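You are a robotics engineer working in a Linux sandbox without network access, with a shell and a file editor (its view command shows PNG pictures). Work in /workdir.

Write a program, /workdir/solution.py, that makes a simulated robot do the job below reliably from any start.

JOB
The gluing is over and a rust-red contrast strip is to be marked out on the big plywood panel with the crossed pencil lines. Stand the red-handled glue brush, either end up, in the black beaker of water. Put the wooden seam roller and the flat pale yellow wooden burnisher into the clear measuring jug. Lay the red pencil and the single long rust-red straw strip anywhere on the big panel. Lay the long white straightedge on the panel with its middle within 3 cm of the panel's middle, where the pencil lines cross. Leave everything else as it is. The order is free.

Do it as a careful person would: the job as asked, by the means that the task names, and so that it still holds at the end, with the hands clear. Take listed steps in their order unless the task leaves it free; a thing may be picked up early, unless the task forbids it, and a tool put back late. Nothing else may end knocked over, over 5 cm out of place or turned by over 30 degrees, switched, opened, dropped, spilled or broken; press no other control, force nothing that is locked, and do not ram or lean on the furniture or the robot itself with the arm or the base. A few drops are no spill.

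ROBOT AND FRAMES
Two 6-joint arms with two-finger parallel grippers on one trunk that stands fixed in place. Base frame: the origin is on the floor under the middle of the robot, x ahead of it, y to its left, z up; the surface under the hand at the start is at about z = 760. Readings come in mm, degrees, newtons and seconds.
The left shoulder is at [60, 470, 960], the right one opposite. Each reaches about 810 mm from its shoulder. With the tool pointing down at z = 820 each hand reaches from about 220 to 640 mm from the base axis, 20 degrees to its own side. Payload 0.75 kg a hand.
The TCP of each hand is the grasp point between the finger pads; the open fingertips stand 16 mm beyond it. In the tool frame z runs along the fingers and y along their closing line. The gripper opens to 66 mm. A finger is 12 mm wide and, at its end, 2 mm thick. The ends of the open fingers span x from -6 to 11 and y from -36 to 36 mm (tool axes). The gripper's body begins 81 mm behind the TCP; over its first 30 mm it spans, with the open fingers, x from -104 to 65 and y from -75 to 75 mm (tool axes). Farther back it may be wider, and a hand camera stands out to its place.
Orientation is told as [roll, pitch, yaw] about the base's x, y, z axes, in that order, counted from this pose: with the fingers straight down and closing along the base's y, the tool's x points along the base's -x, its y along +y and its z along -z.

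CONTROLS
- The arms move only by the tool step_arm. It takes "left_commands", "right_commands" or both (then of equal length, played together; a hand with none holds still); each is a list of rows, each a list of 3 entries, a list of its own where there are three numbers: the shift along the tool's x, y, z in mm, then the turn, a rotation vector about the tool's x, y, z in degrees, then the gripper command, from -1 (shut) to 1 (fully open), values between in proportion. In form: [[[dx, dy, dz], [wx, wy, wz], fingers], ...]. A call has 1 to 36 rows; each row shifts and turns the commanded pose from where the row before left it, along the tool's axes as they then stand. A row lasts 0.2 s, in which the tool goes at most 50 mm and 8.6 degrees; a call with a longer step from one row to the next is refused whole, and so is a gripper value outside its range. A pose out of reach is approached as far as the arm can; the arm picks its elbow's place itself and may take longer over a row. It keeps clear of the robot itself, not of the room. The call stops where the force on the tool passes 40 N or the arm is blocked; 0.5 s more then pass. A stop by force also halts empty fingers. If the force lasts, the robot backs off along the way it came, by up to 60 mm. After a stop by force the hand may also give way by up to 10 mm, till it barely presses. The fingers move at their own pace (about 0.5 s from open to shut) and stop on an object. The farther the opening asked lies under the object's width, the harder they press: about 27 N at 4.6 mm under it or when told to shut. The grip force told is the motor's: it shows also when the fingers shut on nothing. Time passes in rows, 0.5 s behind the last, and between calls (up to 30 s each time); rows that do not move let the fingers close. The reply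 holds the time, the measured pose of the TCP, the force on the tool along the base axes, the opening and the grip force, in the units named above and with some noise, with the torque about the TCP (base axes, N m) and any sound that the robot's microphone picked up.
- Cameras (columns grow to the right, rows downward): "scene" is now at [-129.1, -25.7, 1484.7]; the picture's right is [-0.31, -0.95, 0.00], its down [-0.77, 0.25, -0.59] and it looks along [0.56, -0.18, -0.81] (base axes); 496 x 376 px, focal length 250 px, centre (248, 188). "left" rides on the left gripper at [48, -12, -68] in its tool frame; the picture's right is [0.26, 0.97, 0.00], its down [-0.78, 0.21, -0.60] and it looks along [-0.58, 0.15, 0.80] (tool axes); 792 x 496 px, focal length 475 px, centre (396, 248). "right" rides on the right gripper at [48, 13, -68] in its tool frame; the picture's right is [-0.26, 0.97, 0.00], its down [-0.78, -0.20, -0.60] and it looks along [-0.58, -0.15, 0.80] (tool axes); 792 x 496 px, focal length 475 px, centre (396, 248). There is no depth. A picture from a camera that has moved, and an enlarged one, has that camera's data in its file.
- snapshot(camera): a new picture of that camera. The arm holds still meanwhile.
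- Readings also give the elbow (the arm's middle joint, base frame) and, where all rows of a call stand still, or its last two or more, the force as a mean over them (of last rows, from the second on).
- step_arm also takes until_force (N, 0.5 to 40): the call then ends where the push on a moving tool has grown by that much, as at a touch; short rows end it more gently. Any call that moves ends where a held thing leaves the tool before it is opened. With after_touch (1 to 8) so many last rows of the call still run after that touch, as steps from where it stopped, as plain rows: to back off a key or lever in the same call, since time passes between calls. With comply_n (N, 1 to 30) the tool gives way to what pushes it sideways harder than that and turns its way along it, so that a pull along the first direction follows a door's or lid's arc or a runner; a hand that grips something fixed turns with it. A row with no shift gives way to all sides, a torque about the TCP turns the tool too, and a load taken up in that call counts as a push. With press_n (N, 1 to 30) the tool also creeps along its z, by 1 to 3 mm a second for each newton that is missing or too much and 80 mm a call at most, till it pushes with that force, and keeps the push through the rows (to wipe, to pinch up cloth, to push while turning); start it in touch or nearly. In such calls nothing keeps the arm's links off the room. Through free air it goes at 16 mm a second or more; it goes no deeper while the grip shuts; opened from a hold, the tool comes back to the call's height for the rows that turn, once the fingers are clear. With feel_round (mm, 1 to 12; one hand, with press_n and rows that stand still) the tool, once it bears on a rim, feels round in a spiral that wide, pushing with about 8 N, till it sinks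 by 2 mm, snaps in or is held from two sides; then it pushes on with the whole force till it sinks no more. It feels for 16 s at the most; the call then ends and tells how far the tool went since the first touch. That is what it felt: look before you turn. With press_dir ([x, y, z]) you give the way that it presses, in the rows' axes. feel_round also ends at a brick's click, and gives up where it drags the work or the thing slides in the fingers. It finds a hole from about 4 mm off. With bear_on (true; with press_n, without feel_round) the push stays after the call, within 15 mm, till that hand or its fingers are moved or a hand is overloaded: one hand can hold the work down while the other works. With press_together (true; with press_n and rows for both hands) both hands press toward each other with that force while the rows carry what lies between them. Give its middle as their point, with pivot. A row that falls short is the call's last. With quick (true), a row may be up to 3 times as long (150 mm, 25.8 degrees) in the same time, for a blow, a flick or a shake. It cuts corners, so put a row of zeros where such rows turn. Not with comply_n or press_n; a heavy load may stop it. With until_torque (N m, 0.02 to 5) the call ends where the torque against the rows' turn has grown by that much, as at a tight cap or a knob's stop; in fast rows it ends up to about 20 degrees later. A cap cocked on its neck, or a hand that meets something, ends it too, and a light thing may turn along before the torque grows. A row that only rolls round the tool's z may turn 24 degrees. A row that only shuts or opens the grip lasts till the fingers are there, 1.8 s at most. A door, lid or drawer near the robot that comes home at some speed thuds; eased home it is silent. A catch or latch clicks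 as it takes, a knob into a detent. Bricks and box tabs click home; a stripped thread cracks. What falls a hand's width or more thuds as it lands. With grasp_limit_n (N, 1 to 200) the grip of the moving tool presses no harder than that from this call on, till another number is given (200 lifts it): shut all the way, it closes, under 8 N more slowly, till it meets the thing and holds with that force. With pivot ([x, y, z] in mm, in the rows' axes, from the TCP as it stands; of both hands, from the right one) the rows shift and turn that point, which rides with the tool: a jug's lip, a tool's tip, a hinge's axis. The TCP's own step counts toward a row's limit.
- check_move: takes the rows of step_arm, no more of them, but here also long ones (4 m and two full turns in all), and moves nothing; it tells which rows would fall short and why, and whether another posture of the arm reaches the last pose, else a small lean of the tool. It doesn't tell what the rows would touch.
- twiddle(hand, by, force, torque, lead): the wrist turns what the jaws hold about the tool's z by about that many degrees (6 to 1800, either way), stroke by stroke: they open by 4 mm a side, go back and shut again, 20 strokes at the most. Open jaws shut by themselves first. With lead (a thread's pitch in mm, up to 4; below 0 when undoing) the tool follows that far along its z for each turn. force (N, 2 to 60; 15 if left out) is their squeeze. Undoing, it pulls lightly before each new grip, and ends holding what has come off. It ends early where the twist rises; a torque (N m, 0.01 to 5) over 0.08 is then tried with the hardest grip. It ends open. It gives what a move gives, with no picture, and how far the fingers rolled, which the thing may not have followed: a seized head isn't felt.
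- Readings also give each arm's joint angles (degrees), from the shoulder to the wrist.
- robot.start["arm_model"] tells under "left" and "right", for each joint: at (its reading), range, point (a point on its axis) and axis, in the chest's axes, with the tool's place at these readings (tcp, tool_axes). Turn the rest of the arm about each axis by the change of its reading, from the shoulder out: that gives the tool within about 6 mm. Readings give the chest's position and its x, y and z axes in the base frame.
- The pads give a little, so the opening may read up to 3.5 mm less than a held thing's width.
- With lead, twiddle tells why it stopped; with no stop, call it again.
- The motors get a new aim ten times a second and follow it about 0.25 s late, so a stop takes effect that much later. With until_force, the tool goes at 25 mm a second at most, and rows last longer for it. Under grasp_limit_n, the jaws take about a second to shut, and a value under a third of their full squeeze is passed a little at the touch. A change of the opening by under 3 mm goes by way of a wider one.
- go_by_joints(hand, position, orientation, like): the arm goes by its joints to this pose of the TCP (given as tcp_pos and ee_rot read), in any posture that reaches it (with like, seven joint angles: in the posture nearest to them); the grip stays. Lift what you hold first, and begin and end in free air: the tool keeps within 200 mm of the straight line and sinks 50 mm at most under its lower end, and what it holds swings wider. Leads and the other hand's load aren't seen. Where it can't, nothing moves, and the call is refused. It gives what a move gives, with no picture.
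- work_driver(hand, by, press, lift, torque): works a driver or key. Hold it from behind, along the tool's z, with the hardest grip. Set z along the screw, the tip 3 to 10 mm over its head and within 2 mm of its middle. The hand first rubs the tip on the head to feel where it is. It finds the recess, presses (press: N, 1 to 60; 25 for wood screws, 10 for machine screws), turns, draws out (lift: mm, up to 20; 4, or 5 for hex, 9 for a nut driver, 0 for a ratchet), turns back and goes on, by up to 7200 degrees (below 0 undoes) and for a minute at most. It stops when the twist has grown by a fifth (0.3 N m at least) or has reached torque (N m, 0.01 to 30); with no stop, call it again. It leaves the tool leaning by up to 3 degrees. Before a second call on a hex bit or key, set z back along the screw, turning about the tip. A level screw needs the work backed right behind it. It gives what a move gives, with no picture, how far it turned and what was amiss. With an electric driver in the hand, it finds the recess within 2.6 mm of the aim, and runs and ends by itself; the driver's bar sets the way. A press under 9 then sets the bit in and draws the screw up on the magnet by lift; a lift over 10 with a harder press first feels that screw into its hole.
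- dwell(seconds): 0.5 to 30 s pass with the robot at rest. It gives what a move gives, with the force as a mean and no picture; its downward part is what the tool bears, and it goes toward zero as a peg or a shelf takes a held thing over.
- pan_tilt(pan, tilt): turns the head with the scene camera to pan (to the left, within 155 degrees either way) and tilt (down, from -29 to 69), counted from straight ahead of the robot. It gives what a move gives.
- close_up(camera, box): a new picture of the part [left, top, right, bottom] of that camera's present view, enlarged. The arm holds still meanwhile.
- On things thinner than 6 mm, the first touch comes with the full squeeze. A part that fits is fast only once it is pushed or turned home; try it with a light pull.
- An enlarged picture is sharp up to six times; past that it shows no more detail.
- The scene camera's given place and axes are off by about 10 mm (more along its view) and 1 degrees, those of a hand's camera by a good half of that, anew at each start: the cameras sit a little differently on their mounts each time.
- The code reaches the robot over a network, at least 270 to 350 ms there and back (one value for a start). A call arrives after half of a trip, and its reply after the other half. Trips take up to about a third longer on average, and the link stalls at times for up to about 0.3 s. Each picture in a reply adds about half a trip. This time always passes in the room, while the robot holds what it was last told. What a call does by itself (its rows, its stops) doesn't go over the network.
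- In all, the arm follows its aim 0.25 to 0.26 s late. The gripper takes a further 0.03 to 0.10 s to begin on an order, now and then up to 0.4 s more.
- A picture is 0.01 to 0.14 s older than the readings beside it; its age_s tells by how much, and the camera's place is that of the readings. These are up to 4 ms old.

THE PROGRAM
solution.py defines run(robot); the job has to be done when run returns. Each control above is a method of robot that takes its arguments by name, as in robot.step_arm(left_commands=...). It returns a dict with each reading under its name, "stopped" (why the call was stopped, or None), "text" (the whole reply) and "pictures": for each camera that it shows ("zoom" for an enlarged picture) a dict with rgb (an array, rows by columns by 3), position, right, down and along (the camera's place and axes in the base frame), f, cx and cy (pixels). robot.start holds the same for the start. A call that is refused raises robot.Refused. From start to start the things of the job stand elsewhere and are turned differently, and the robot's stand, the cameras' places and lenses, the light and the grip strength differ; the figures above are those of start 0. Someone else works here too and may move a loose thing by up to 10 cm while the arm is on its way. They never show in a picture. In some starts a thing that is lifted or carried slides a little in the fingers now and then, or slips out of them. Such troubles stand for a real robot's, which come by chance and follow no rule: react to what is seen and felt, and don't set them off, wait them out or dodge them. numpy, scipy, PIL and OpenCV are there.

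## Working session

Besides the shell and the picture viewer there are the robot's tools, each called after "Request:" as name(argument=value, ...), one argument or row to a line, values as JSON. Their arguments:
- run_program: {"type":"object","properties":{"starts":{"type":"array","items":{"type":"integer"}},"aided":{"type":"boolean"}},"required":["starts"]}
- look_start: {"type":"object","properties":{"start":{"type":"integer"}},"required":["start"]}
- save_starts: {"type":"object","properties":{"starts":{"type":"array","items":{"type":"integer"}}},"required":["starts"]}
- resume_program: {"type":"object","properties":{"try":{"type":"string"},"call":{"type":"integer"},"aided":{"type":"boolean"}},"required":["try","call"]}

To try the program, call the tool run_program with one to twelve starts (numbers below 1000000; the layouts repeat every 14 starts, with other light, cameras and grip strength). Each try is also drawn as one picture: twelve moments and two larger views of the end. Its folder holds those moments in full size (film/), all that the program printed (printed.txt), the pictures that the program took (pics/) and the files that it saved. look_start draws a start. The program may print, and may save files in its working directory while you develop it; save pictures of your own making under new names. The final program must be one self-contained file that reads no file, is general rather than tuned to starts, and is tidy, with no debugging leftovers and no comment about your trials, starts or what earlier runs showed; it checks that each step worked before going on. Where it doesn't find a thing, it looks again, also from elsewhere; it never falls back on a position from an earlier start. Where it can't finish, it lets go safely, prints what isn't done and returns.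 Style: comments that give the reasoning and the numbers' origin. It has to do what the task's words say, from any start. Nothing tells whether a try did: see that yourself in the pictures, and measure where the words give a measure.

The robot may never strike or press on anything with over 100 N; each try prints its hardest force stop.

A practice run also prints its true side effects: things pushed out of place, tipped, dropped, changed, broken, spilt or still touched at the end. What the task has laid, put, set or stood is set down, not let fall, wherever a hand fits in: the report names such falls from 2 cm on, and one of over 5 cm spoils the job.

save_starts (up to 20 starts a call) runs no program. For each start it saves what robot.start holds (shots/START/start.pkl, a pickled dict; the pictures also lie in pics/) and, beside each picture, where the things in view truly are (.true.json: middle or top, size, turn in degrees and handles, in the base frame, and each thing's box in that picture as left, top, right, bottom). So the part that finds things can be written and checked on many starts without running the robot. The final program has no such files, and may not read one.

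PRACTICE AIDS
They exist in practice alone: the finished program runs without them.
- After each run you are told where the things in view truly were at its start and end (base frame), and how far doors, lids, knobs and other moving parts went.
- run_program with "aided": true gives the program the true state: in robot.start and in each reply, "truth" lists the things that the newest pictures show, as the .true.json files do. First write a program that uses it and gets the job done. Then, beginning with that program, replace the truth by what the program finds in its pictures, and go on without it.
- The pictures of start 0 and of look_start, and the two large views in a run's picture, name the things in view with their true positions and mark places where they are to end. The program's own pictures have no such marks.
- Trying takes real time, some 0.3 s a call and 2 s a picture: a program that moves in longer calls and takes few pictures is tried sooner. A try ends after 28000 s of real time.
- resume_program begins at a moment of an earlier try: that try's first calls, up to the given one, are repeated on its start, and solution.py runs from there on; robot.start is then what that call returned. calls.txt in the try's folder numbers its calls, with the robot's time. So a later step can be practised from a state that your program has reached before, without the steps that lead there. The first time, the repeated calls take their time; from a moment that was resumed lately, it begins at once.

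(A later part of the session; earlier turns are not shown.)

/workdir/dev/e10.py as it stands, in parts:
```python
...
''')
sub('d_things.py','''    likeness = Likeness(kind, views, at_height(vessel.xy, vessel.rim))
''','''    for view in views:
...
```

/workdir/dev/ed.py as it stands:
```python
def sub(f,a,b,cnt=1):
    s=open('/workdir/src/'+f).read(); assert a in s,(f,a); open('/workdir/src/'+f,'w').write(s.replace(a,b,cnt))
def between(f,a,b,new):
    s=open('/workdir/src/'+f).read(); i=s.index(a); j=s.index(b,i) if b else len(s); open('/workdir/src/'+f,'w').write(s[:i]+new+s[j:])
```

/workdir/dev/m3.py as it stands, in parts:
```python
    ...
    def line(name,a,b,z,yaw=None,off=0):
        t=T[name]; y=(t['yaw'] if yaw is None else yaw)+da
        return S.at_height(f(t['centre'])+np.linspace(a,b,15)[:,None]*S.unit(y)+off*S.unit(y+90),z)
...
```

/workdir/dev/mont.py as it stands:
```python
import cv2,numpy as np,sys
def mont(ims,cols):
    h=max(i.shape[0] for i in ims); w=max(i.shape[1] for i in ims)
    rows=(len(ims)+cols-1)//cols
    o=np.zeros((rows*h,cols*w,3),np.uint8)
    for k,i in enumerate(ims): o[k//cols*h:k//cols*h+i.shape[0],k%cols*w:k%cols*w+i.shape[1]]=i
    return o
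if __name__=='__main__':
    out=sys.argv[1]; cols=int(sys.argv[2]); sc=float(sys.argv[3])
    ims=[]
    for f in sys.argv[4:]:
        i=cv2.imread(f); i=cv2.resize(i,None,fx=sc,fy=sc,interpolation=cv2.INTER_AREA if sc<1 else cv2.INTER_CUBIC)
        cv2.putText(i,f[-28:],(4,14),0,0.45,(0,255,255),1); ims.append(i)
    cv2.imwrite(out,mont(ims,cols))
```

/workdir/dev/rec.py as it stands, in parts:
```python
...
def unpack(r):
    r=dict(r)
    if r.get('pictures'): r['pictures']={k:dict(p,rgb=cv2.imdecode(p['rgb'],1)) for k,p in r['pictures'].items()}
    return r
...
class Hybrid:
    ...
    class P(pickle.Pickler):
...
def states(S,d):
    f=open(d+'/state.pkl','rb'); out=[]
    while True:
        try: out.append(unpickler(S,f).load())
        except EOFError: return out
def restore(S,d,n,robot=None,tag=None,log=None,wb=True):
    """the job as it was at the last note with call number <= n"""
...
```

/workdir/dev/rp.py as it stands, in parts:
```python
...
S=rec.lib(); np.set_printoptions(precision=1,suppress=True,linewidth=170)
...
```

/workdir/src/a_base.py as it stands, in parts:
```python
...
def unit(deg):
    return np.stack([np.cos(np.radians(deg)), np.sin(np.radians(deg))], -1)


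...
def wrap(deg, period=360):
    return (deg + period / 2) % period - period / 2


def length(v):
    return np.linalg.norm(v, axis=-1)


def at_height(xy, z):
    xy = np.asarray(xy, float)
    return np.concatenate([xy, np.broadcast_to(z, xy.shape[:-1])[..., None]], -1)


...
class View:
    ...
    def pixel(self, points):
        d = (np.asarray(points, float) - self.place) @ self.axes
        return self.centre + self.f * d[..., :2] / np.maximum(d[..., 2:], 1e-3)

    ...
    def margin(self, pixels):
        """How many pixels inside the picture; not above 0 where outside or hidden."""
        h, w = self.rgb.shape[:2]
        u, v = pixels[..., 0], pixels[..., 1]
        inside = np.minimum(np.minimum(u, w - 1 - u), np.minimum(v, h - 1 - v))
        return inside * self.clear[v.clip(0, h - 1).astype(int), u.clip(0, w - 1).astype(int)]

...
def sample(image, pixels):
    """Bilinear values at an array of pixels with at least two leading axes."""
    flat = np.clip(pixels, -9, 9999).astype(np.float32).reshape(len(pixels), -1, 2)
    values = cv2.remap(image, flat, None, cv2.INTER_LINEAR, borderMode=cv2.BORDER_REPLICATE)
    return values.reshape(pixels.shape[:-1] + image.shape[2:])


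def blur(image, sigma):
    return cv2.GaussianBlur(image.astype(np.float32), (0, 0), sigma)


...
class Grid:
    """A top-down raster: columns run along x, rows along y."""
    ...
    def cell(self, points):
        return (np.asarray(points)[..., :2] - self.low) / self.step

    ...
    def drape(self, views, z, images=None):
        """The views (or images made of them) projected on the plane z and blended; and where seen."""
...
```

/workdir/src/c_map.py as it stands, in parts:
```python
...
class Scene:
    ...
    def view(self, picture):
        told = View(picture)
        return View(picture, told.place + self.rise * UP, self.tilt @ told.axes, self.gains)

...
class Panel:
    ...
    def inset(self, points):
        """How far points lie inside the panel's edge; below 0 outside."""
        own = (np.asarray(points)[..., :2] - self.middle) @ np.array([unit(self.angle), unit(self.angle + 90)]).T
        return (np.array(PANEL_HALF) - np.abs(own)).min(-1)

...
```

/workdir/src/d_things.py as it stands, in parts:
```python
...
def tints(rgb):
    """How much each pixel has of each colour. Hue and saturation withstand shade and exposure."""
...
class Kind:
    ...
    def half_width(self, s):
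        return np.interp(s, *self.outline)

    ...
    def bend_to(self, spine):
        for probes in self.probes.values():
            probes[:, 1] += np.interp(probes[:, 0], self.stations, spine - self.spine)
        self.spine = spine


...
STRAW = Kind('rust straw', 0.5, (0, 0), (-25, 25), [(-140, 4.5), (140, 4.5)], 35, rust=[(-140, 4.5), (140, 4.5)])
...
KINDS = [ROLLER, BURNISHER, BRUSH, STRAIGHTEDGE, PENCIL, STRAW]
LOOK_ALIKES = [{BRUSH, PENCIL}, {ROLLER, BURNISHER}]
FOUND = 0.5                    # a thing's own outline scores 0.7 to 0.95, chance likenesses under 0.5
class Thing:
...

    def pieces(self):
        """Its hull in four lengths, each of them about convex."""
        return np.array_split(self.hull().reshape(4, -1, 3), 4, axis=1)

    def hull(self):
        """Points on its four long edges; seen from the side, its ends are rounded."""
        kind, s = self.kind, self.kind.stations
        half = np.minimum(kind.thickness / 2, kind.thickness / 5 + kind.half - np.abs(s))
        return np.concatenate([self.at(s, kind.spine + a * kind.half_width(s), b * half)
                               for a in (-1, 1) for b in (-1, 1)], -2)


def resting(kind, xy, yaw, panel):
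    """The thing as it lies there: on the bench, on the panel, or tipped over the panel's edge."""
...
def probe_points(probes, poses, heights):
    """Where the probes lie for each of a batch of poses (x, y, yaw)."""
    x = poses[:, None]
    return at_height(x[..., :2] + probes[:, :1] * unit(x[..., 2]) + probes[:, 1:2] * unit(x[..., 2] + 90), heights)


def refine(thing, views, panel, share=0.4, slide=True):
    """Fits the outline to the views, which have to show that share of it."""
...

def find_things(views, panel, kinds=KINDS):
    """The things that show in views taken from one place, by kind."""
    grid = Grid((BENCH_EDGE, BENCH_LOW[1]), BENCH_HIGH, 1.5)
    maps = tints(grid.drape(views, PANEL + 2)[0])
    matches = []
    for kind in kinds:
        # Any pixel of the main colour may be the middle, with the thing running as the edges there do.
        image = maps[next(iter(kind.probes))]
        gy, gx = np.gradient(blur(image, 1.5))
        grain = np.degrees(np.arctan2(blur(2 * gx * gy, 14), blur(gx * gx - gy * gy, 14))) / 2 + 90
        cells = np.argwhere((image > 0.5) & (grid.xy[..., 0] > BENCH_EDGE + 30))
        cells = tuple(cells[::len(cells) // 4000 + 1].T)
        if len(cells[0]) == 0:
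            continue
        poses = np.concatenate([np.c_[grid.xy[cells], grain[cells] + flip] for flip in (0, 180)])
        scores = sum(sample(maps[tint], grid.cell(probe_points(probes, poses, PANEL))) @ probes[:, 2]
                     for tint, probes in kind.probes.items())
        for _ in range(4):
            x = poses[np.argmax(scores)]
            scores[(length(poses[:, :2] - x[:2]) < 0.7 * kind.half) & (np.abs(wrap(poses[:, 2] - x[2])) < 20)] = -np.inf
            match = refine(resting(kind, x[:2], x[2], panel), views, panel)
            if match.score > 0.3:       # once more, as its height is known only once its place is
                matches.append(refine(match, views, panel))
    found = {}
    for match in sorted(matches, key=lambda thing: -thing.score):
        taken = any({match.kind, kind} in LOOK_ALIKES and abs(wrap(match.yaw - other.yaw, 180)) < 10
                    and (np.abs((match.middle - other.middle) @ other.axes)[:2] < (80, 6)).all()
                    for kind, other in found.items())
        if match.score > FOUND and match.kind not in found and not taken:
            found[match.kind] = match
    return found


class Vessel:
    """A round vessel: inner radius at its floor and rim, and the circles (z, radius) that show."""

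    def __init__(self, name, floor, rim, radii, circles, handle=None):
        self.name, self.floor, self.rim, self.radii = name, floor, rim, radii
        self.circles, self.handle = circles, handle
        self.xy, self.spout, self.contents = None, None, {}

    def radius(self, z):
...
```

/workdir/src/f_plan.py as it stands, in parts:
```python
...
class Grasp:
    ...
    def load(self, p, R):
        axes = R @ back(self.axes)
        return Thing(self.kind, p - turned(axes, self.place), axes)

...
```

View /workdir/view/a.png

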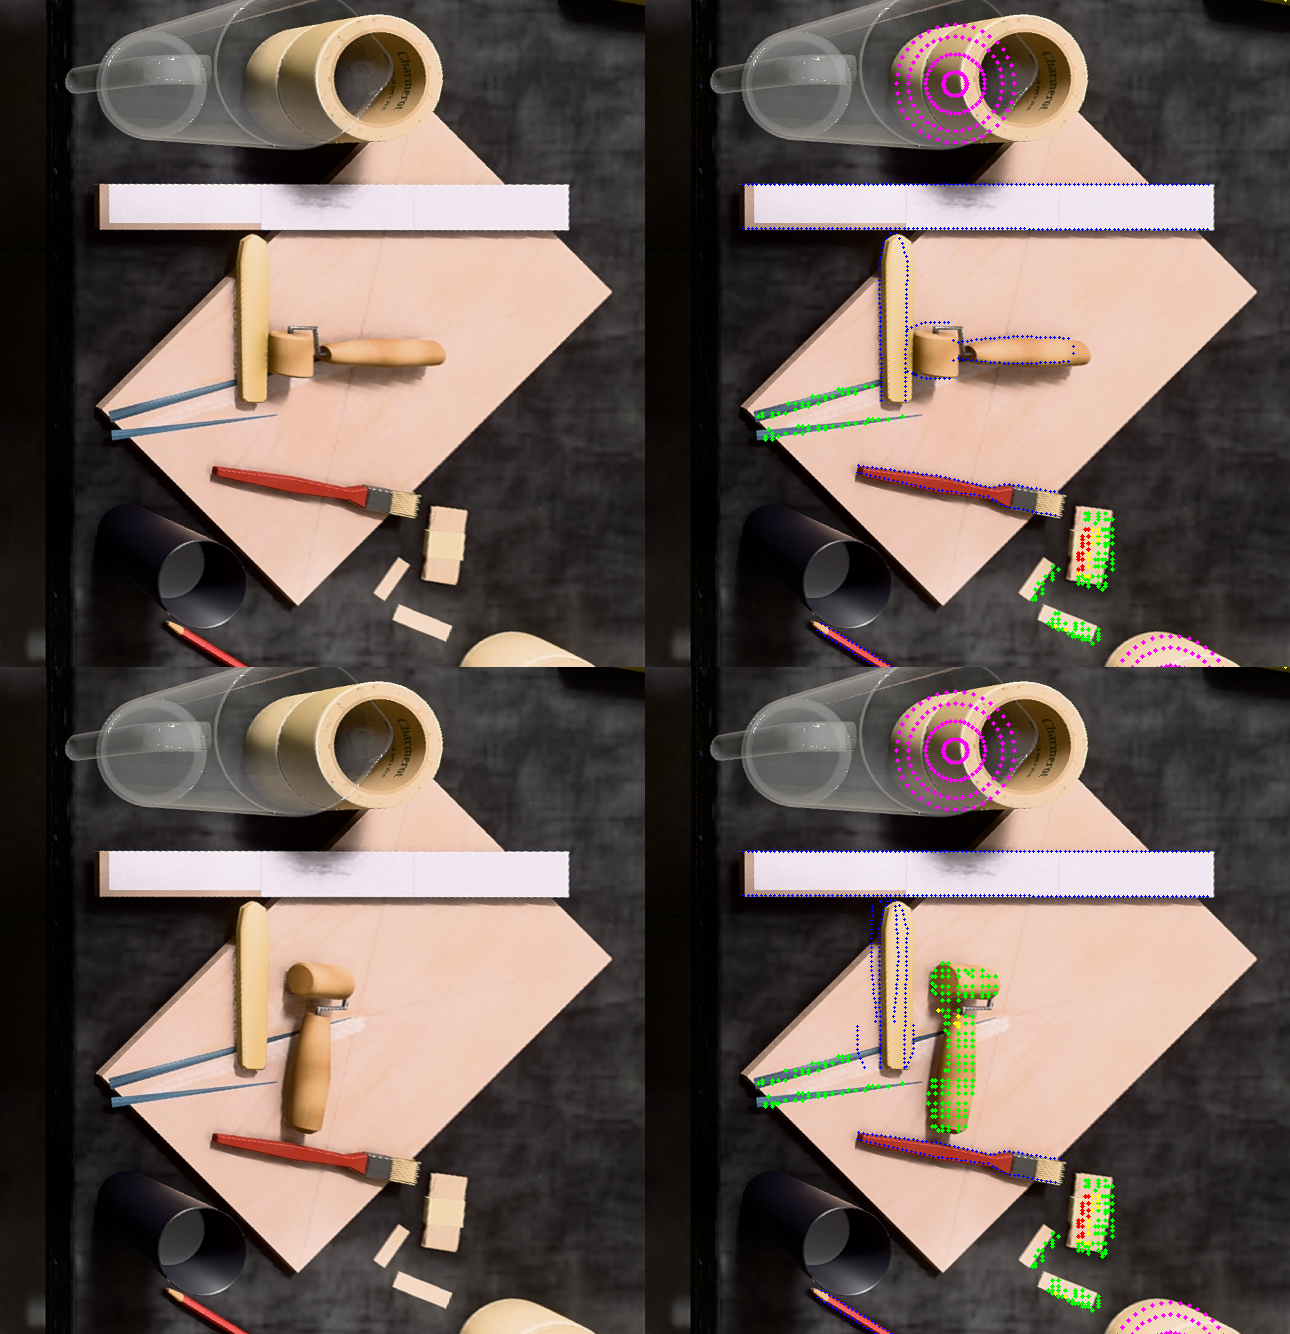

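```bash
cd /workdir; cat dev/col2.py; ls shots | tr '\n' ' '; python - <<'E'
import json,glob
print(glob.glob('/workdir/shots/234/*')+glob.glob('/workdir/shots/234/pics/*'))
E
cat > dev/col4.py <<'E'
import sys,glob; sys.path.insert(0,'/workdir/dev')
from rp import *
def px(views,P):
    out=[]
    for v in views:
        u=v.pixel(P); ok=v.margin(u)>4
        if ok.any(): out.append(S.blur(v.rgb,0.6)[tuple(np.rint(u[ok]).astype(int).T[::-1])])
    return np.concatenate(out)
def st(c):
    r,g,b=c.T; hue=(g-b)/np.maximum(r-b,1); y=(g-b)/(r+60); sat=(r-b)/(r+10)
    return '%s h %.2f %.2f %.2f y %.2f s %.2f'%(np.median(c,0).astype(int),*np.percentile(hue,[15,50,85]),np.median(y),np.median(sat))
for d in sorted(sum((glob.glob('/workdir/runs/'+a) for a in sys.argv[1:]),[])):
    log=rec.load(d); sts=rec.states(S,d); n0=sts[0][0]; n=next(s[0] for s in sts if s[1]=='plan')
    job=rec.restore(S,d,n,tag='plan',log=log)
    views=[job.scene.view(rec.unpack(log[j][2])['pictures']['zoom']) for j in range(n0-5,n0+1)]
    g=S.Grid(S.BENCH_LOW,S.BENCH_HIGH,6); P=S.at_height(g.xy[job.panel.inset(g.xy)>10],S.PANEL)
    out=[d.split('start')[-1].rjust(3),'%.2f %.2f %.2f'%tuple(job.scene.gains),'P',st(px(views,P))]
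    for k,s in((S.ROLLER,np.arange(-62,20,2.)),(S.BURNISHER,np.arange(-65,50,2.))):
        t=job.things.get(k)
        if t: out+=['|',st(px(views,np.concatenate([t.at(s,a,k.thickness/4) for a in(-5,-2,2,5)])))]
    print(*out,flush=True)
E
python dev/col4.py '027_*' '022_*'
```

```text
import sys,glob,json; sys.path.insert(0,'/workdir/dev')
from rp import *
rows=[]
for d in sorted(glob.glob('/workdir/shots/*'),key=lambda d:int(d.split('/')[-1])):
    st=pickle.load(open(d+'/start.pkl','rb')); T=json.load(open(d+'/pics/000_scene.true.json')); T=T if isinstance(T,list) else T.get('things',T)
    pn=next((t for t in T if 'plywood' in t['name']),None)
    if pn is None: continue
    panel=S.Panel(np.array(next(v for k,v in pn.items() if k in ('centre','top','position','pos','middle_mm'))[:2]),45.); g=S.Grid(S.BENCH_LOW,S.BENCH_HIGH,6); P=S.at_height(g.xy[panel.inset(g.xy)>25],S.PANEL); row=[int(d.split('/')[-1])]
    for cam in('scene','right'):
        v=S.View(st['pictures'][cam]); px=v.pixel(P); ok=v.margin(px)>2; c=v.rgb[tuple(np.rint(px[ok]).astype(int).T[::-1])].astype(float)
        c=c[c.mean(1)>100]; c=np.median(c,0) if len(c)>150 else np.full(3,np.nan); row+=[c[0],c[1]/c[0],c[2]/c[0]]
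    rows.append(row)
R=np.array(rows); np.set_printoptions(precision=2); print(len(R))
for j,nm in enumerate(['scene r','g/r','b/r','hand r','g/r','b/r'],1):
    ok=~np.isnan(R[:,j]); o=np.argsort(R[ok,j]); print(nm,ok.sum(),[(int(R[ok][i,0]),round(R[ok][i,j],2)) for i in list(o[:5])+list(o[-3:])])
0 1 10 11 12 13 14 15 16 17 18 19 2 200 201 202 203 204 205 206 207 208 209 210 211 212 213 214 215 216 217 218 219 220 221 222 223 224 225 226 227 228 229 230 231 232 233 234 235 236 237 238 239 3 4 5 6 63 7 8 9 ['/workdir/shots/234/start.pkl', '/workdir/shots/234/pics', '/workdir/shots/234/pics/000_scene.png', '/workdir/shots/234/pics/000_left.json', '/workdir/shots/234/pics/000_left.png', '/workdir/shots/234/pics/000_scene.json', '/workdir/shots/234/pics/000_scene.true.json', '/workdir/shots/234/pics/000_right.true.json', '/workdir/shots/234/pics/000_right.png', '/workdir/shots/234/pics/000_left.true.json', '/workdir/shots/234/pics/000_right.json']
 84 1.00 1.00 0.98 P [254 236 213] h 0.36 0.57 0.70 y 0.07 s 0.15 | [254 208 144] h 0.50 0.58 0.69 y 0.20 s 0.41 | [254 235 160] h 0.78 0.81 0.84 y 0.24 s 0.36
 85 0.97 0.94 0.94 P [237 200 183] h 0.14 0.30 0.36 y 0.06 s 0.22 | [234 179 127] h 0.47 0.49 0.51 y 0.18 s 0.44 | [245 212 162] h 0.59 0.60 0.61 y 0.16 s 0.32
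 86 1.06 1.07 1.07 P [238 202 183] h 0.22 0.32 0.37 y 0.06 s 0.22 | [230 173 121] h 0.48 0.50 0.52 y 0.19 s 0.45 | [241 205 143] h 0.62 0.63 0.64 y 0.21 s 0.39
 87 0.96 0.95 0.99 P [238 203 185] h 0.12 0.30 0.35 y 0.05 s 0.21 | [234 177 125] h 0.48 0.50 0.51 y 0.18 s 0.44 | [244 206 144] h 0.61 0.62 0.63 y 0.20 s 0.39
 88 0.98 0.99 1.01 P [236 199 180] h 0.30 0.34 0.38 y 0.07 s 0.23 | [232 175 121] h 0.48 0.50 0.52 y 0.18 s 0.45 | [222 187 124] h 0.63 0.64 0.65 y 0.22 s 0.42
 89 0.95 0.93 0.93 P [235 200 182] h 0.17 0.32 0.37 y 0.06 s 0.22 | [235 178 126] h 0.48 0.50 0.52 y 0.18 s 0.44 | [216 182 119] h 0.64 0.64 0.65 y 0.23 s 0.43
 90 1.00 1.00 0.99 P [251 215 197] h 0.09 0.32 0.37 y 0.05 s 0.21 | [249 191 138] h 0.48 0.50 0.51 y 0.17 s 0.43 | [254 217 155] h 0.62 0.63 0.64 y 0.20 s 0.37
 91 0.97 0.99 1.02 P [235 199 180] h 0.29 0.34 0.38 y 0.06 s 0.22 | [221 169 113] h 0.50 0.52 0.53 y 0.20 s 0.46 | [210 178 116] h 0.65 0.66 0.66 y 0.23 s 0.43
 92 1.02 1.03 1.08 P [234 197 179] h 0.25 0.32 0.38 y 0.06 s 0.22 | [220 168 112] h 0.50 0.52 0.54 y 0.19 s 0.46 | [242 207 146] h 0.62 0.64 0.65 y 0.20 s 0.38
 93 0.97 1.03 1.10 P [233 197 178] h 0.28 0.33 0.37 y 0.06 s 0.22 | [221 167 113] h 0.50 0.51 0.53 y 0.19 s 0.46 | [228 192 128] h 0.63 0.64 0.65 y 0.23 s 0.43
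 95 1.00 1.00 1.03 P [254 225 204] h 0.33 0.42 0.47 y 0.07 s 0.19 | [254 202 145] h 0.49 0.52 0.55 y 0.18 s 0.41 | [254 228 172] h 0.66 0.69 0.75 y 0.18 s 0.31
 96 1.00 1.01 1.06 P [247 207 185] h -0.62 0.35 0.38 y 0.07 s 0.24 | [239 181 121] h 0.49 0.51 0.52 y 0.19 s 0.46 | [247 207 137] h 0.63 0.64 0.65 y 0.23 s 0.43
207 1.02 1.01 1.04 P [239 202 183] h 0.27 0.33 0.37 y 0.06 s 0.22 | [235 179 126] h 0.47 0.49 0.51 y 0.18 s 0.44 | [241 206 153] h 0.58 0.61 0.64 y 0.18 s 0.35
208 1.23 1.22 1.23 P [236 197 178] h -2.21 0.33 0.37 y 0.06 s 0.23 | [235 177 126] h 0.46 0.48 0.50 y 0.18 s 0.44 | [234 194 130] h 0.61 0.62 0.63 y 0.22 s 0.42
227 1.11 0.99 0.95 P [238 200 181] h 0.25 0.32 0.36 y 0.06 s 0.23 | [235 178 128] h 0.45 0.48 0.50 y 0.17 s 0.44 | [239 200 145] h 0.58 0.59 0.61 y 0.19 s 0.38
229 1.00 1.04 1.09 P [254 212 193] h 0.26 0.32 0.37 y 0.06 s 0.23 | [254 189 133] h 0.47 0.49 0.50 y 0.18 s 0.46 | [243 197 127] h 0.59 0.60 0.60 y 0.23 s 0.46
234 1.23 1.04 0.95 P [238 200 181] h 0.27 0.32 0.36 y 0.06 s 0.23 | [234 177 126] h 0.46 0.48 0.50 y 0.17 s 0.44 | [240 204 153] h 0.58 0.59 0.62 y 0.17 s 0.35
235 0.97 0.94 0.92 P [238 201 183] h 0.27 0.32 0.36 y 0.06 s 0.22 | [235 178 127] h 0.47 0.49 0.50 y 0.17 s 0.44 | [241 206 153] h 0.57 0.60 0.63 y 0.17 s 0.35
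```

```bash
cd /workdir; cat > dev/t234b.py <<'E'
import sys; sys.path.insert(0,'/workdir/dev')
from rp import *
d=sys.argv[1]; log=rec.load(d); ims=[]
for n in map(int,sys.argv[2:]):
    job=rec.restore(S,d,n,tag='plan',log=log)
    views=[job.scene.view(rec.unpack(log[j][2])['pictures']['zoom']) for j in range(n-5,n+1)]
    old=S.refine
    def ref(t,*a,**k):
        r=old(t,*a,**k)
        if t.kind in(S.ROLLER,S.BURNISHER): print(t.kind.name,t.middle,'%.0f'%t.yaw,'->',r.middle,'%.0f %.2f'%(r.yaw,r.score))
        return r
    S.refine=ref; S.find_things(views,job.panel); S.refine=old
    g=S.Grid((400,-330),(720,-60),0.8); rgb=g.drape(views,S.PANEL+2)[0]; T=S.tints(rgb)
    ims.append(np.hstack([rgb[::-1,:,::-1].astype(np.uint8)]+[cv2.cvtColor((255*T[k][::-1]).astype(np.uint8),8) for k in('beech','yellow')]))
cv2.imwrite('view/a.png',np.vstack(ims))
E
python dev/t234b.py runs/027_start234 45 72
```

```text
seam roller [ 599.5 -198.   782. ] 180 -> [ 590.4 -195.5  782. ] -180 0.65
seam roller [ 590.4 -195.5  782. ] -180 -> [ 590.3 -195.5  782. ] -180 0.66
seam roller [ 649. -198.  782.] -0 -> [ 638.4 -195.3  782. ] -1 0.50
seam roller [ 638.4 -195.3  782. ] -1 -> [ 638.3 -195.3  782. ] -1 0.51
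seam roller [ 296.5 -594.   773. ] 1 -> [ 297.7 -589.   773. ] -1 0.43
seam roller [ 297.7 -589.   773. ] -1 -> [ 297.8 -589.   773. ] -0 0.43
seam roller [ 502.  -166.5  782. ] 92 -> [ 495.9 -164.6  782. ] 89 0.39
seam roller [ 495.9 -164.6  782. ] 89 -> [ 495.6 -164.   782. ] 90 0.37
burnisher [ 503.5 -166.5  773.5] 93 -> [ 503.1 -165.6  773.5] 90 0.64
burnisher [ 503.1 -165.6  773.5] 90 -> [ 503.1 -165.6  773.5] 90 0.64
burnisher [ 503.5 -166.5  773.5] -87 -> [ 503.1 -166.5  773.5] -90 0.57
burnisher [ 503.1 -166.5  773.5] -90 -> [ 503.  -166.5  773.5] -90 0.58
burnisher [ 505.  -219.   773.5] -89 -> [ 503.  -166.9  773.5] -91 0.62
burnisher [ 503.  -166.9  773.5] -91 -> [ 503.  -166.5  773.5] -90 0.58
burnisher [ 836.5 -604.5  764.5] 143 -> [ 829.6 -605.1  764.5] 149 0.37
burnisher [ 829.6 -605.1  764.5] 149 -> [ 829.8 -605.1  764.5] 148 0.37
seam roller [ 298.  -592.5  773. ] 0 -> [ 297.7 -589.   773. ] -1 0.43
seam roller [ 297.7 -589.   773. ] -1 -> [ 297.7 -589.   773. ] -1 0.43
seam roller [ 506.5 -168.   782. ] 90 -> [ 495.2 -165.5  782. ] 88 0.43
seam roller [ 495.2 -165.5  782. ] 88 -> [ 495.1 -164.5  782. ] 88 0.46
seam roller [ 502.  -166.5  782. ] -90 -> [ 495.6 -165.9  782. ] -89 0.51
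seam roller [ 495.6 -165.9  782. ] -89 -> [ 495.5 -165.8  782. ] -89 0.51
seam roller [ 298.  -592.5  773. ] -180 -> [ 297.1 -594.4  773. ] 177 0.35
seam roller [ 297.1 -594.4  773. ] 177 -> [ 297.1 -594.6  773. ] 177 0.36
burnisher [ 503.5 -168.   773.5] -90 -> [ 502.3 -166.5  773.5] -91 0.64
burnisher [ 502.3 -166.5  773.5] -91 -> [ 502.3 -166.5  773.5] -91 0.65
burnisher [ 503.5 -168.   773.5] 90 -> [ 502.6 -165.7  773.5] 90 0.70
burnisher [ 502.6 -165.7  773.5] 90 -> [ 502.6 -165.7  773.5] 90 0.70
burnisher [ 505.  -223.5  773.5] 91 -> [ 502.5 -165.8  773.5] 89 0.70
burnisher [ 502.5 -165.8  773.5] 89 -> [ 502.6 -165.7  773.5] 90 0.70
burnisher [ 505.  -223.5  773.5] -89 -> [ 502.5 -166.6  773.5] -92 0.67
burnisher [ 502.5 -166.6  773.5] -92 -> [ 502.3 -166.5  773.5] -91 0.65
```

View /workdir/view/a.png

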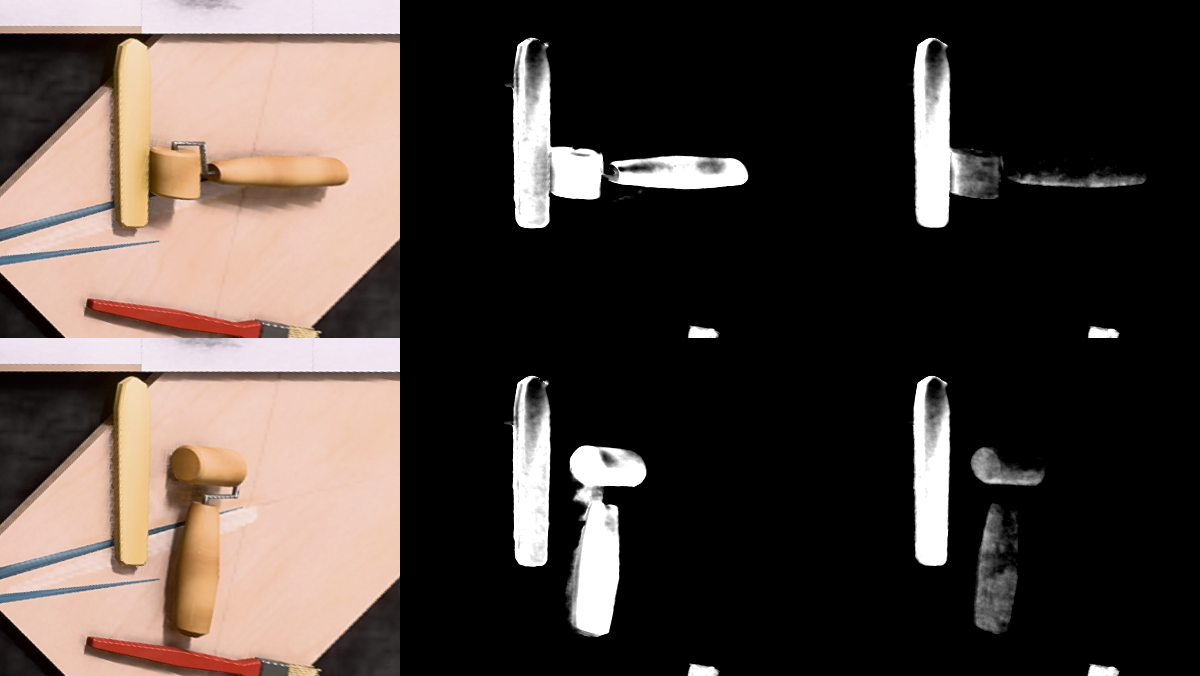

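```bash
cd /workdir; nproc; cp -r src /tmp/src_old; python - <<'E'
import sys; sys.path.insert(0,'dev')
from ed import *
between('d_things.py','def find_things(','class Vessel:','''def find_things(views, panel, kinds=KINDS):
    """The things that show in views taken from one place, by kind."""
    grid = Grid((BENCH_EDGE, BENCH_LOW[1]), BENCH_HIGH, 1.5)
    maps = tints(grid.drape(views, PANEL + 2)[0])
    matches = []
    for kind in kinds:
        # Any pixel of the main colour may be the middle, with the thing running about as the edges there do.
        image = maps[next(iter(kind.probes))]
        gy, gx = np.gradient(blur(image, 1.5))
        grain = np.degrees(np.arctan2(blur(2 * gx * gy, 14), blur(gx * gx - gy * gy, 14))) / 2 + 90
        cells = np.argwhere((image > 0.5) & (grid.xy[..., 0] > BENCH_EDGE + 30))
        cells = tuple(cells[::len(cells) // 4000 + 1].T)
        if len(cells[0]) == 0:
            continue
        poses = np.concatenate([np.c_[grid.xy[cells], grain[cells] + flip + skew]
                                for flip in (0, 180) for skew in (-8, 0, 8)])
        scores = sum(sample(maps[tint], grid.cell(probe_points(probes, poses, PANEL))) @ probes[:, 2]
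                     for tint, probes in kind.probes.items())
        for _ in range(8):
            x = poses[np.argmax(scores)]
            along, across = (np.abs((poses[:, :2] - x[:2]) @ unit(x[2] + way)) for way in (0, 90))
            scores[(along < kind.half) & (across < 15) & (np.abs(wrap(poses[:, 2] - x[2])) < 25)] = -np.inf
            match = refine(resting(kind, x[:2], x[2], panel), views, panel)
            if match.score > 0.3:       # once more, as its height is known only once its place is
                matches.append(refine(match, views, panel))
    found = {}
    for match in sorted(matches, key=lambda thing: -thing.score):
        if match.score > FOUND and match.kind not in found and not any(map(match.is_taken_for, found.values())):
            found[match.kind] = match
    return found


''')
sub('d_things.py','''    def pieces(self):''','''    def is_taken_for(self, other):
        """Whether the two look alike and would lie in each other, so that they are one thing."""
        along, across, _ = np.abs((self.middle - other.middle) @ other.axes)
        return ({self.kind, other.kind} in LOOK_ALIKES and abs(wrap(self.yaw - other.yaw, 180)) < 10
                and along < 80 and across < 0.7 * (self.kind.half_width(0) + other.kind.half_width(0)))

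    def pieces(self):''')
E
grep -n "def between" -A8 dev/ed.py; grep -n "class Vessel" -B6 src/d_things.py
cat > dev/reg_find.py <<'E'
import sys,glob,time; sys.path.insert(0,'/workdir/dev')
from rp import *
part,parts=int(sys.argv[1]),int(sys.argv[2])
for d in sorted(sum((glob.glob('/workdir/runs/'+a) for a in sys.argv[3:]),[]))[part::parts]:
    log=rec.load(d); sts=rec.states(S,d); job=rec.restore(S,d,sts[0][0],tag='things',log=log); line=[]
    for n,tag,st in [s for s in sts if s[1]=='things'][:7]:
        old=st['job']['things']; panel=st['job']['panel']; S.STRAW.bend_to(0*S.STRAW.spine)
        views=[job.scene.view(rec.unpack(log[j][2])['pictures']['zoom']) for j in range(n-5,n+1)]
        loose=[k for k in S.KINDS if not any(k in v[2] for v in st['vessels'])]
        t=time.process_time(); new=S.find_things(views,panel,loose); t=time.process_time()-t
        for k in loose:
            a,b=old.get(k),new.get(k)
            if k is S.STRAW and (a is None or b is None or a.score<.65): continue
            if a is None and b is None: line.append(f'{n}:{k.name} none'); continue
            if a is None or b is None: line.append(f'{n}:{k.name} {a and round(a.score,2)}->{b and round(b.score,2)}'); continue
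            dd=S.length(a.middle-b.middle); dy=abs(S.wrap(a.yaw-b.yaw,180 if k in(S.STRAW,S.STRAIGHTEDGE) else 360))
            if dd>3 or dy>3 or b.score<.6: line.append(f'{n}:{k.name} {a.score:.2f}->{b.score:.2f} {dd:.0f}mm {dy:.0f}deg')
    print(d.split('/')[-1],'%.1fs'%t,'; '.join(line),flush=True)
E
(for i in 0 1; do OMP_NUM_THREADS=1 timeout 550 python dev/reg_find.py $i 2 '027_*' '022_*' > /tmp/rf$i.txt 2>&1 & done; wait); cat /tmp/rf?.txt
```

```text
2
3:def between(f,a,b,new):
4-    s=open('/workdir/src/'+f).read(); i=s.index(a); j=s.index(b,i) if b else len(s); open('/workdir/src/'+f,'w').write(s[:i]+new+s[j:])
216-    for match in sorted(matches, key=lambda thing: -thing.score):
217-        if match.score > FOUND and match.kind not in found and not any(map(match.is_taken_for, found.values())):
218-            found[match.kind] = match
219-    return found
220-
221-
222:class Vessel:
022_start84 2.5s 66:seam roller 0.53->0.52 1mm 0deg
022_start86 2.4s 
022_start88 2.5s 
022_start90 2.7s 
022_start92 2.4s 
022_start95 2.4s 93:seam roller 0.54->0.58 0mm 0deg
027_start207 3.7s 72:seam roller 0.57->0.56 0mm 0deg
027_start227 3.0s 72:seam roller 0.59->0.59 0mm 0deg
027_start234 4.7s 72:seam roller 0.51->0.54 76mm 174deg; 106:seam roller 0.51->0.56 76mm 174deg; 159:seam roller 0.51->0.56 75mm 174deg; 212:seam roller 0.51->0.54 76mm 174deg; 265:seam roller 0.51->0.51 75mm 175deg; 318:seam roller 0.51->0.52 75mm 175deg
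022_start85 2.3s 66:pencil 0.83->0.82 11mm 180deg; 66:rust straw 0.78->0.78 1mm 4deg; 101:rust straw 0.78->0.78 1mm 4deg; 128:rust straw 0.78->0.78 1mm 4deg; 163:rust straw 0.78->0.78 1mm 4deg; 197:rust straw 0.78->0.78 1mm 4deg; 220:rust straw 0.78->0.78 1mm 4deg
022_start87 2.2s 
022_start89 2.1s 66:rust straw 0.78->0.81 12mm 0deg; 100:rust straw 0.78->0.81 12mm 0deg; 127:rust straw 0.78->0.81 12mm 0deg; 162:rust straw 0.78->0.81 12mm 0deg; 219:rust straw 0.78->0.81 12mm 0deg
022_start91 4.9s 66:rust straw 0.79->0.82 1mm 4deg; 101:rust straw 0.79->0.82 1mm 4deg; 136:burnisher none; 136:rust straw 0.79->0.82 2mm 4deg; 213:burnisher none; 213:rust straw 0.80->0.82 2mm 4deg; 274:burnisher none; 274:rust straw 0.79->0.82 2mm 4deg; 297:burnisher none; 297:rust straw 0.67->0.92 26mm 3deg
022_start93 2.4s 39:straightedge None->0.8; 82:straightedge None->0.8; 142:straightedge None->0.8; 197:straightedge None->0.8; 246:straightedge None->0.8; 284:straightedge None->0.8; 329:straightedge None->0.9
022_start96 2.4s 93:seam roller 0.65->0.76 5mm 0deg
027_start208 2.8s 
027_start229 2.2s 72:seam roller 0.59->0.58 0mm 0deg; 72:rust straw 0.78->0.80 4mm 0deg; 106:rust straw 0.78->0.80 4mm 0deg; 134:rust straw 0.78->0.80 4mm 0deg; 170:rust straw 0.78->0.80 4mm 0deg; 204:rust straw 0.78->0.80 3mm 0deg; 227:rust straw 0.78->0.80 4mm 0deg
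027_start235 2.6s 45:straightedge 0.83->0.77 53mm 0deg; 93:seam roller 0.60->0.59 0mm 0deg; 164:straightedge 0.83->0.77 53mm 0deg; 247:straightedge 0.77->0.83 53mm 0deg
```

```bash
cd /workdir; grep -n "things\|straight" runs/027_start235/notes.txt | head -40; cat > dev/t235.py <<'E'
import sys; sys.path.insert(0,'/workdir/dev')
from rp import *
d=sys.argv[1]; log=rec.load(d); ims=[]
for n in map(int,sys.argv[2:]):
    job=rec.restore(S,d,n,tag='things',log=log)
    views=[job.scene.view(rec.unpack(log[j][2])['pictures']['zoom']) for j in range(n-5,n+1)]
    old=S.refine
    def ref(t,*a,**k):
        r=old(t,*a,**k)
        if r.score>.3: print(t.kind.name,t.middle,'%.0f'%t.yaw,'->',r.middle,'%.0f %.2f'%(r.yaw,r.score),'%.2f'%r.axes[2,0])
        return r
    S.refine=ref; th=S.find_things(views,job.panel,[S.STRAIGHTEDGE]); S.refine=old
    g=S.Grid((260,-400),(860,200),1.); rgb=g.drape(views,S.PANEL+8)[0]; T=S.tints(rgb); a=np.ascontiguousarray(rgb[...,::-1].astype(np.uint8))
    for t,c in((th[S.STRAIGHTEDGE],(255,0,0)),(job.things[S.STRAIGHTEDGE],(0,255,0))):
        for p in t.hull(): cv2.circle(a,tuple(np.rint(g.cell(p)).astype(int)),1,c,-1)
    ims.append(np.hstack([a[::-1]]+[cv2.cvtColor((255*T[k][::-1]).astype(np.uint8),8) for k in('white',)]))
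cv2.imwrite('view/a.png',np.vstack(ims))
E
python dev/t235.py runs/027_start235 45
```

```text
1:45 things [[pencil 0.90] [straw 0.90] [brush 0.89] [straight 0.83] [roller 0.68] [burnishe 0.64]]
20:66 things [[pencil 0.90] [straw 0.89] [brush 0.89] [straight 0.83] [roller 0.66] [burnishe 0.64]]
41:93 things [[pencil 0.90] [straw 0.89] [brush 0.87] [straight 0.83] [burnishe 0.69] [roller 0.60]]
72:137 things [[pencil 0.90] [straw 0.89] [brush 0.89] [straight 0.83] [burnishe 0.69]]
93:164 things [[pencil 0.90] [brush 0.89] [straw 0.89] [straight 0.83] [burnishe 0.81]]
117:204 things [[pencil 0.90] [straw 0.89] [brush 0.89] [straight 0.83]]
148:247 things [[pencil 0.90] [straw 0.89] [straight 0.77]]
152:247 plan straight 10.0 [60 -29 -0.03 -3.5 0.78 0.40 9.8]
154:251 seen straight 0.87 -3.3 0.74 0.09
163:271 things [[pencil 0.90] [straw 0.89] [straight 0.87]]
167:271 plan straight 14.0 [-0.40 15.7 -0.52 0.26 -0.11 0.28 0.02]
169:275 seen straight 0.86 -4.5 0.45 -0.05
178:294 things [[pencil 0.90] [straw 0.89] [straight 0.86]]
197:320 things [[pencil 0.90] [straight 0.86] [straw 0.58]]
212:343 things [[straight 0.86] [pencil 0.82] [straw 0.79]]
straightedge [644.5 -51.  773. ] 2 -> [636.3 -51.1 773. ] 2 0.77 0.00
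straightedge [636.3 -51.1 773. ] 2 -> [635.9 -51.1 773. ] 1 0.77 0.00
straightedge [644.5 -51.  773. ] -178 -> [636.3 -51.1 773. ] -178 0.77 0.00
straightedge [636.3 -51.1 773. ] -178 -> [635.9 -51.1 773. ] -179 0.77 0.00
straightedge [431.5 -57.  770. ] 2 -> [490.7 -54.9 771.2] 1 0.61 0.03
straightedge [490.7 -54.9 771.2] 1 -> [576.  -52.6 773. ] 2 0.69 0.00
straightedge [431.5 -57.  770. ] -178 -> [490.7 -54.9 771.2] -179 0.61 -0.03
straightedge [490.7 -54.9 771.2] -179 -> [576.  -52.6 773. ] -178 0.69 0.00
straightedge [392.5 -42.  769.2] -4 -> [448.1 -51.6 770.3] -1 0.55 0.03
straightedge [448.1 -51.6 770.3] -1 -> [534.8 -53.7 772.4] 1 0.66 0.04
straightedge [392.5 -42.  769.2] 176 -> [448.1 -51.6 770.3] 179 0.55 -0.03
straightedge [448.1 -51.6 770.3] 179 -> [534.6 -53.7 772.4] -179 0.66 -0.04
straightedge [772.  -31.5 772.3] 9 -> [657.9 -49.8 773. ] 1 0.73 0.00
straightedge [657.9 -49.8 773. ] 1 -> [650.3 -50.7 773. ] 1 0.74 0.00
straightedge [772.  -31.5 772.3] -171 -> [657.9 -49.8 773. ] -179 0.73 0.00
straightedge [657.9 -49.8 773. ] -179 -> [650.3 -50.7 773. ] -179 0.74 0.00
```

View /workdir/view/a.png

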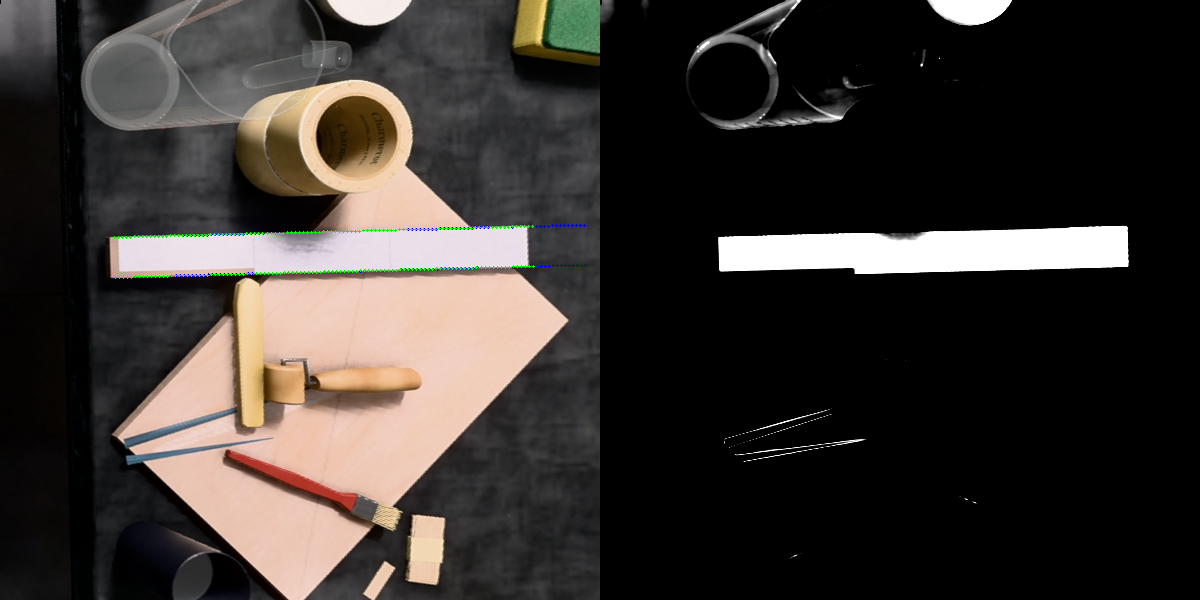

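```bash
cd /workdir; cat > dev/t235b.py <<'E'
import sys; sys.path.insert(0,'/workdir/dev')
from rp import *
d='runs/027_start235'; log=rec.load(d); n=45
job=rec.restore(S,d,n,tag='things',log=log)
views=[job.scene.view(rec.unpack(log[j][2])['pictures']['zoom']) for j in range(n-5,n+1)]
old=S.ndimage.gaussian_filter1d
def gf(s,k):
    print(np.round(100*s[9::10]).astype(int)); return old(s,k)
S.ndimage.gaussian_filter1d=gf
for x in (636,583):
    t=S.resting(S.STRAIGHTEDGE,np.array([x,-51.1-(636-x)*.025]),1.5,job.panel); r=S.refine(t,views,job.panel); print(r.middle,r.score)
    pr=S.STRAIGHTEDGE.probes['white']; P=t.at(pr[:,0],pr[:,1])
    for v in views:
        ok=v.margin(v.pixel(P))>4
        if ok.any(): print(P[ok,0].min(),P[ok,0].max(),ok.sum())
E
python dev/t235b.py
```

```text
[23 25 28 31 34 37 40 44 48 52 55 59 63 65 69 74 74 74 74 74 75 73 71 72 69 66 64 62 59 56 55 50 45 42 38 33 29 27 23 19 18]
[635.9 -51.1 773. ] 0.7746944182201507
428.46639727434035 629.6223514906274 55
428.2569816878774 572.2192234181871 91
530.6759784338057 699.9430736613218 40
460.77408743603723 843.7430183121226 226
[15 16 19 22 24 28 32 34 38 42 45 48 51 56 58 62 66 69 72 75 83 78 76 74 74 71 68 67 65 62 60 58 54 50 48 44 39 36 33 28 24]
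[583.3 -52.4 773. ] 0.8315812079584421
375.2569816878774 618.814784793044 77
375.2569816878774 575.3135040752337 121
520.3657737540718 703.1996513978772 41
463.94689893800756 790.7430183121226 195
```

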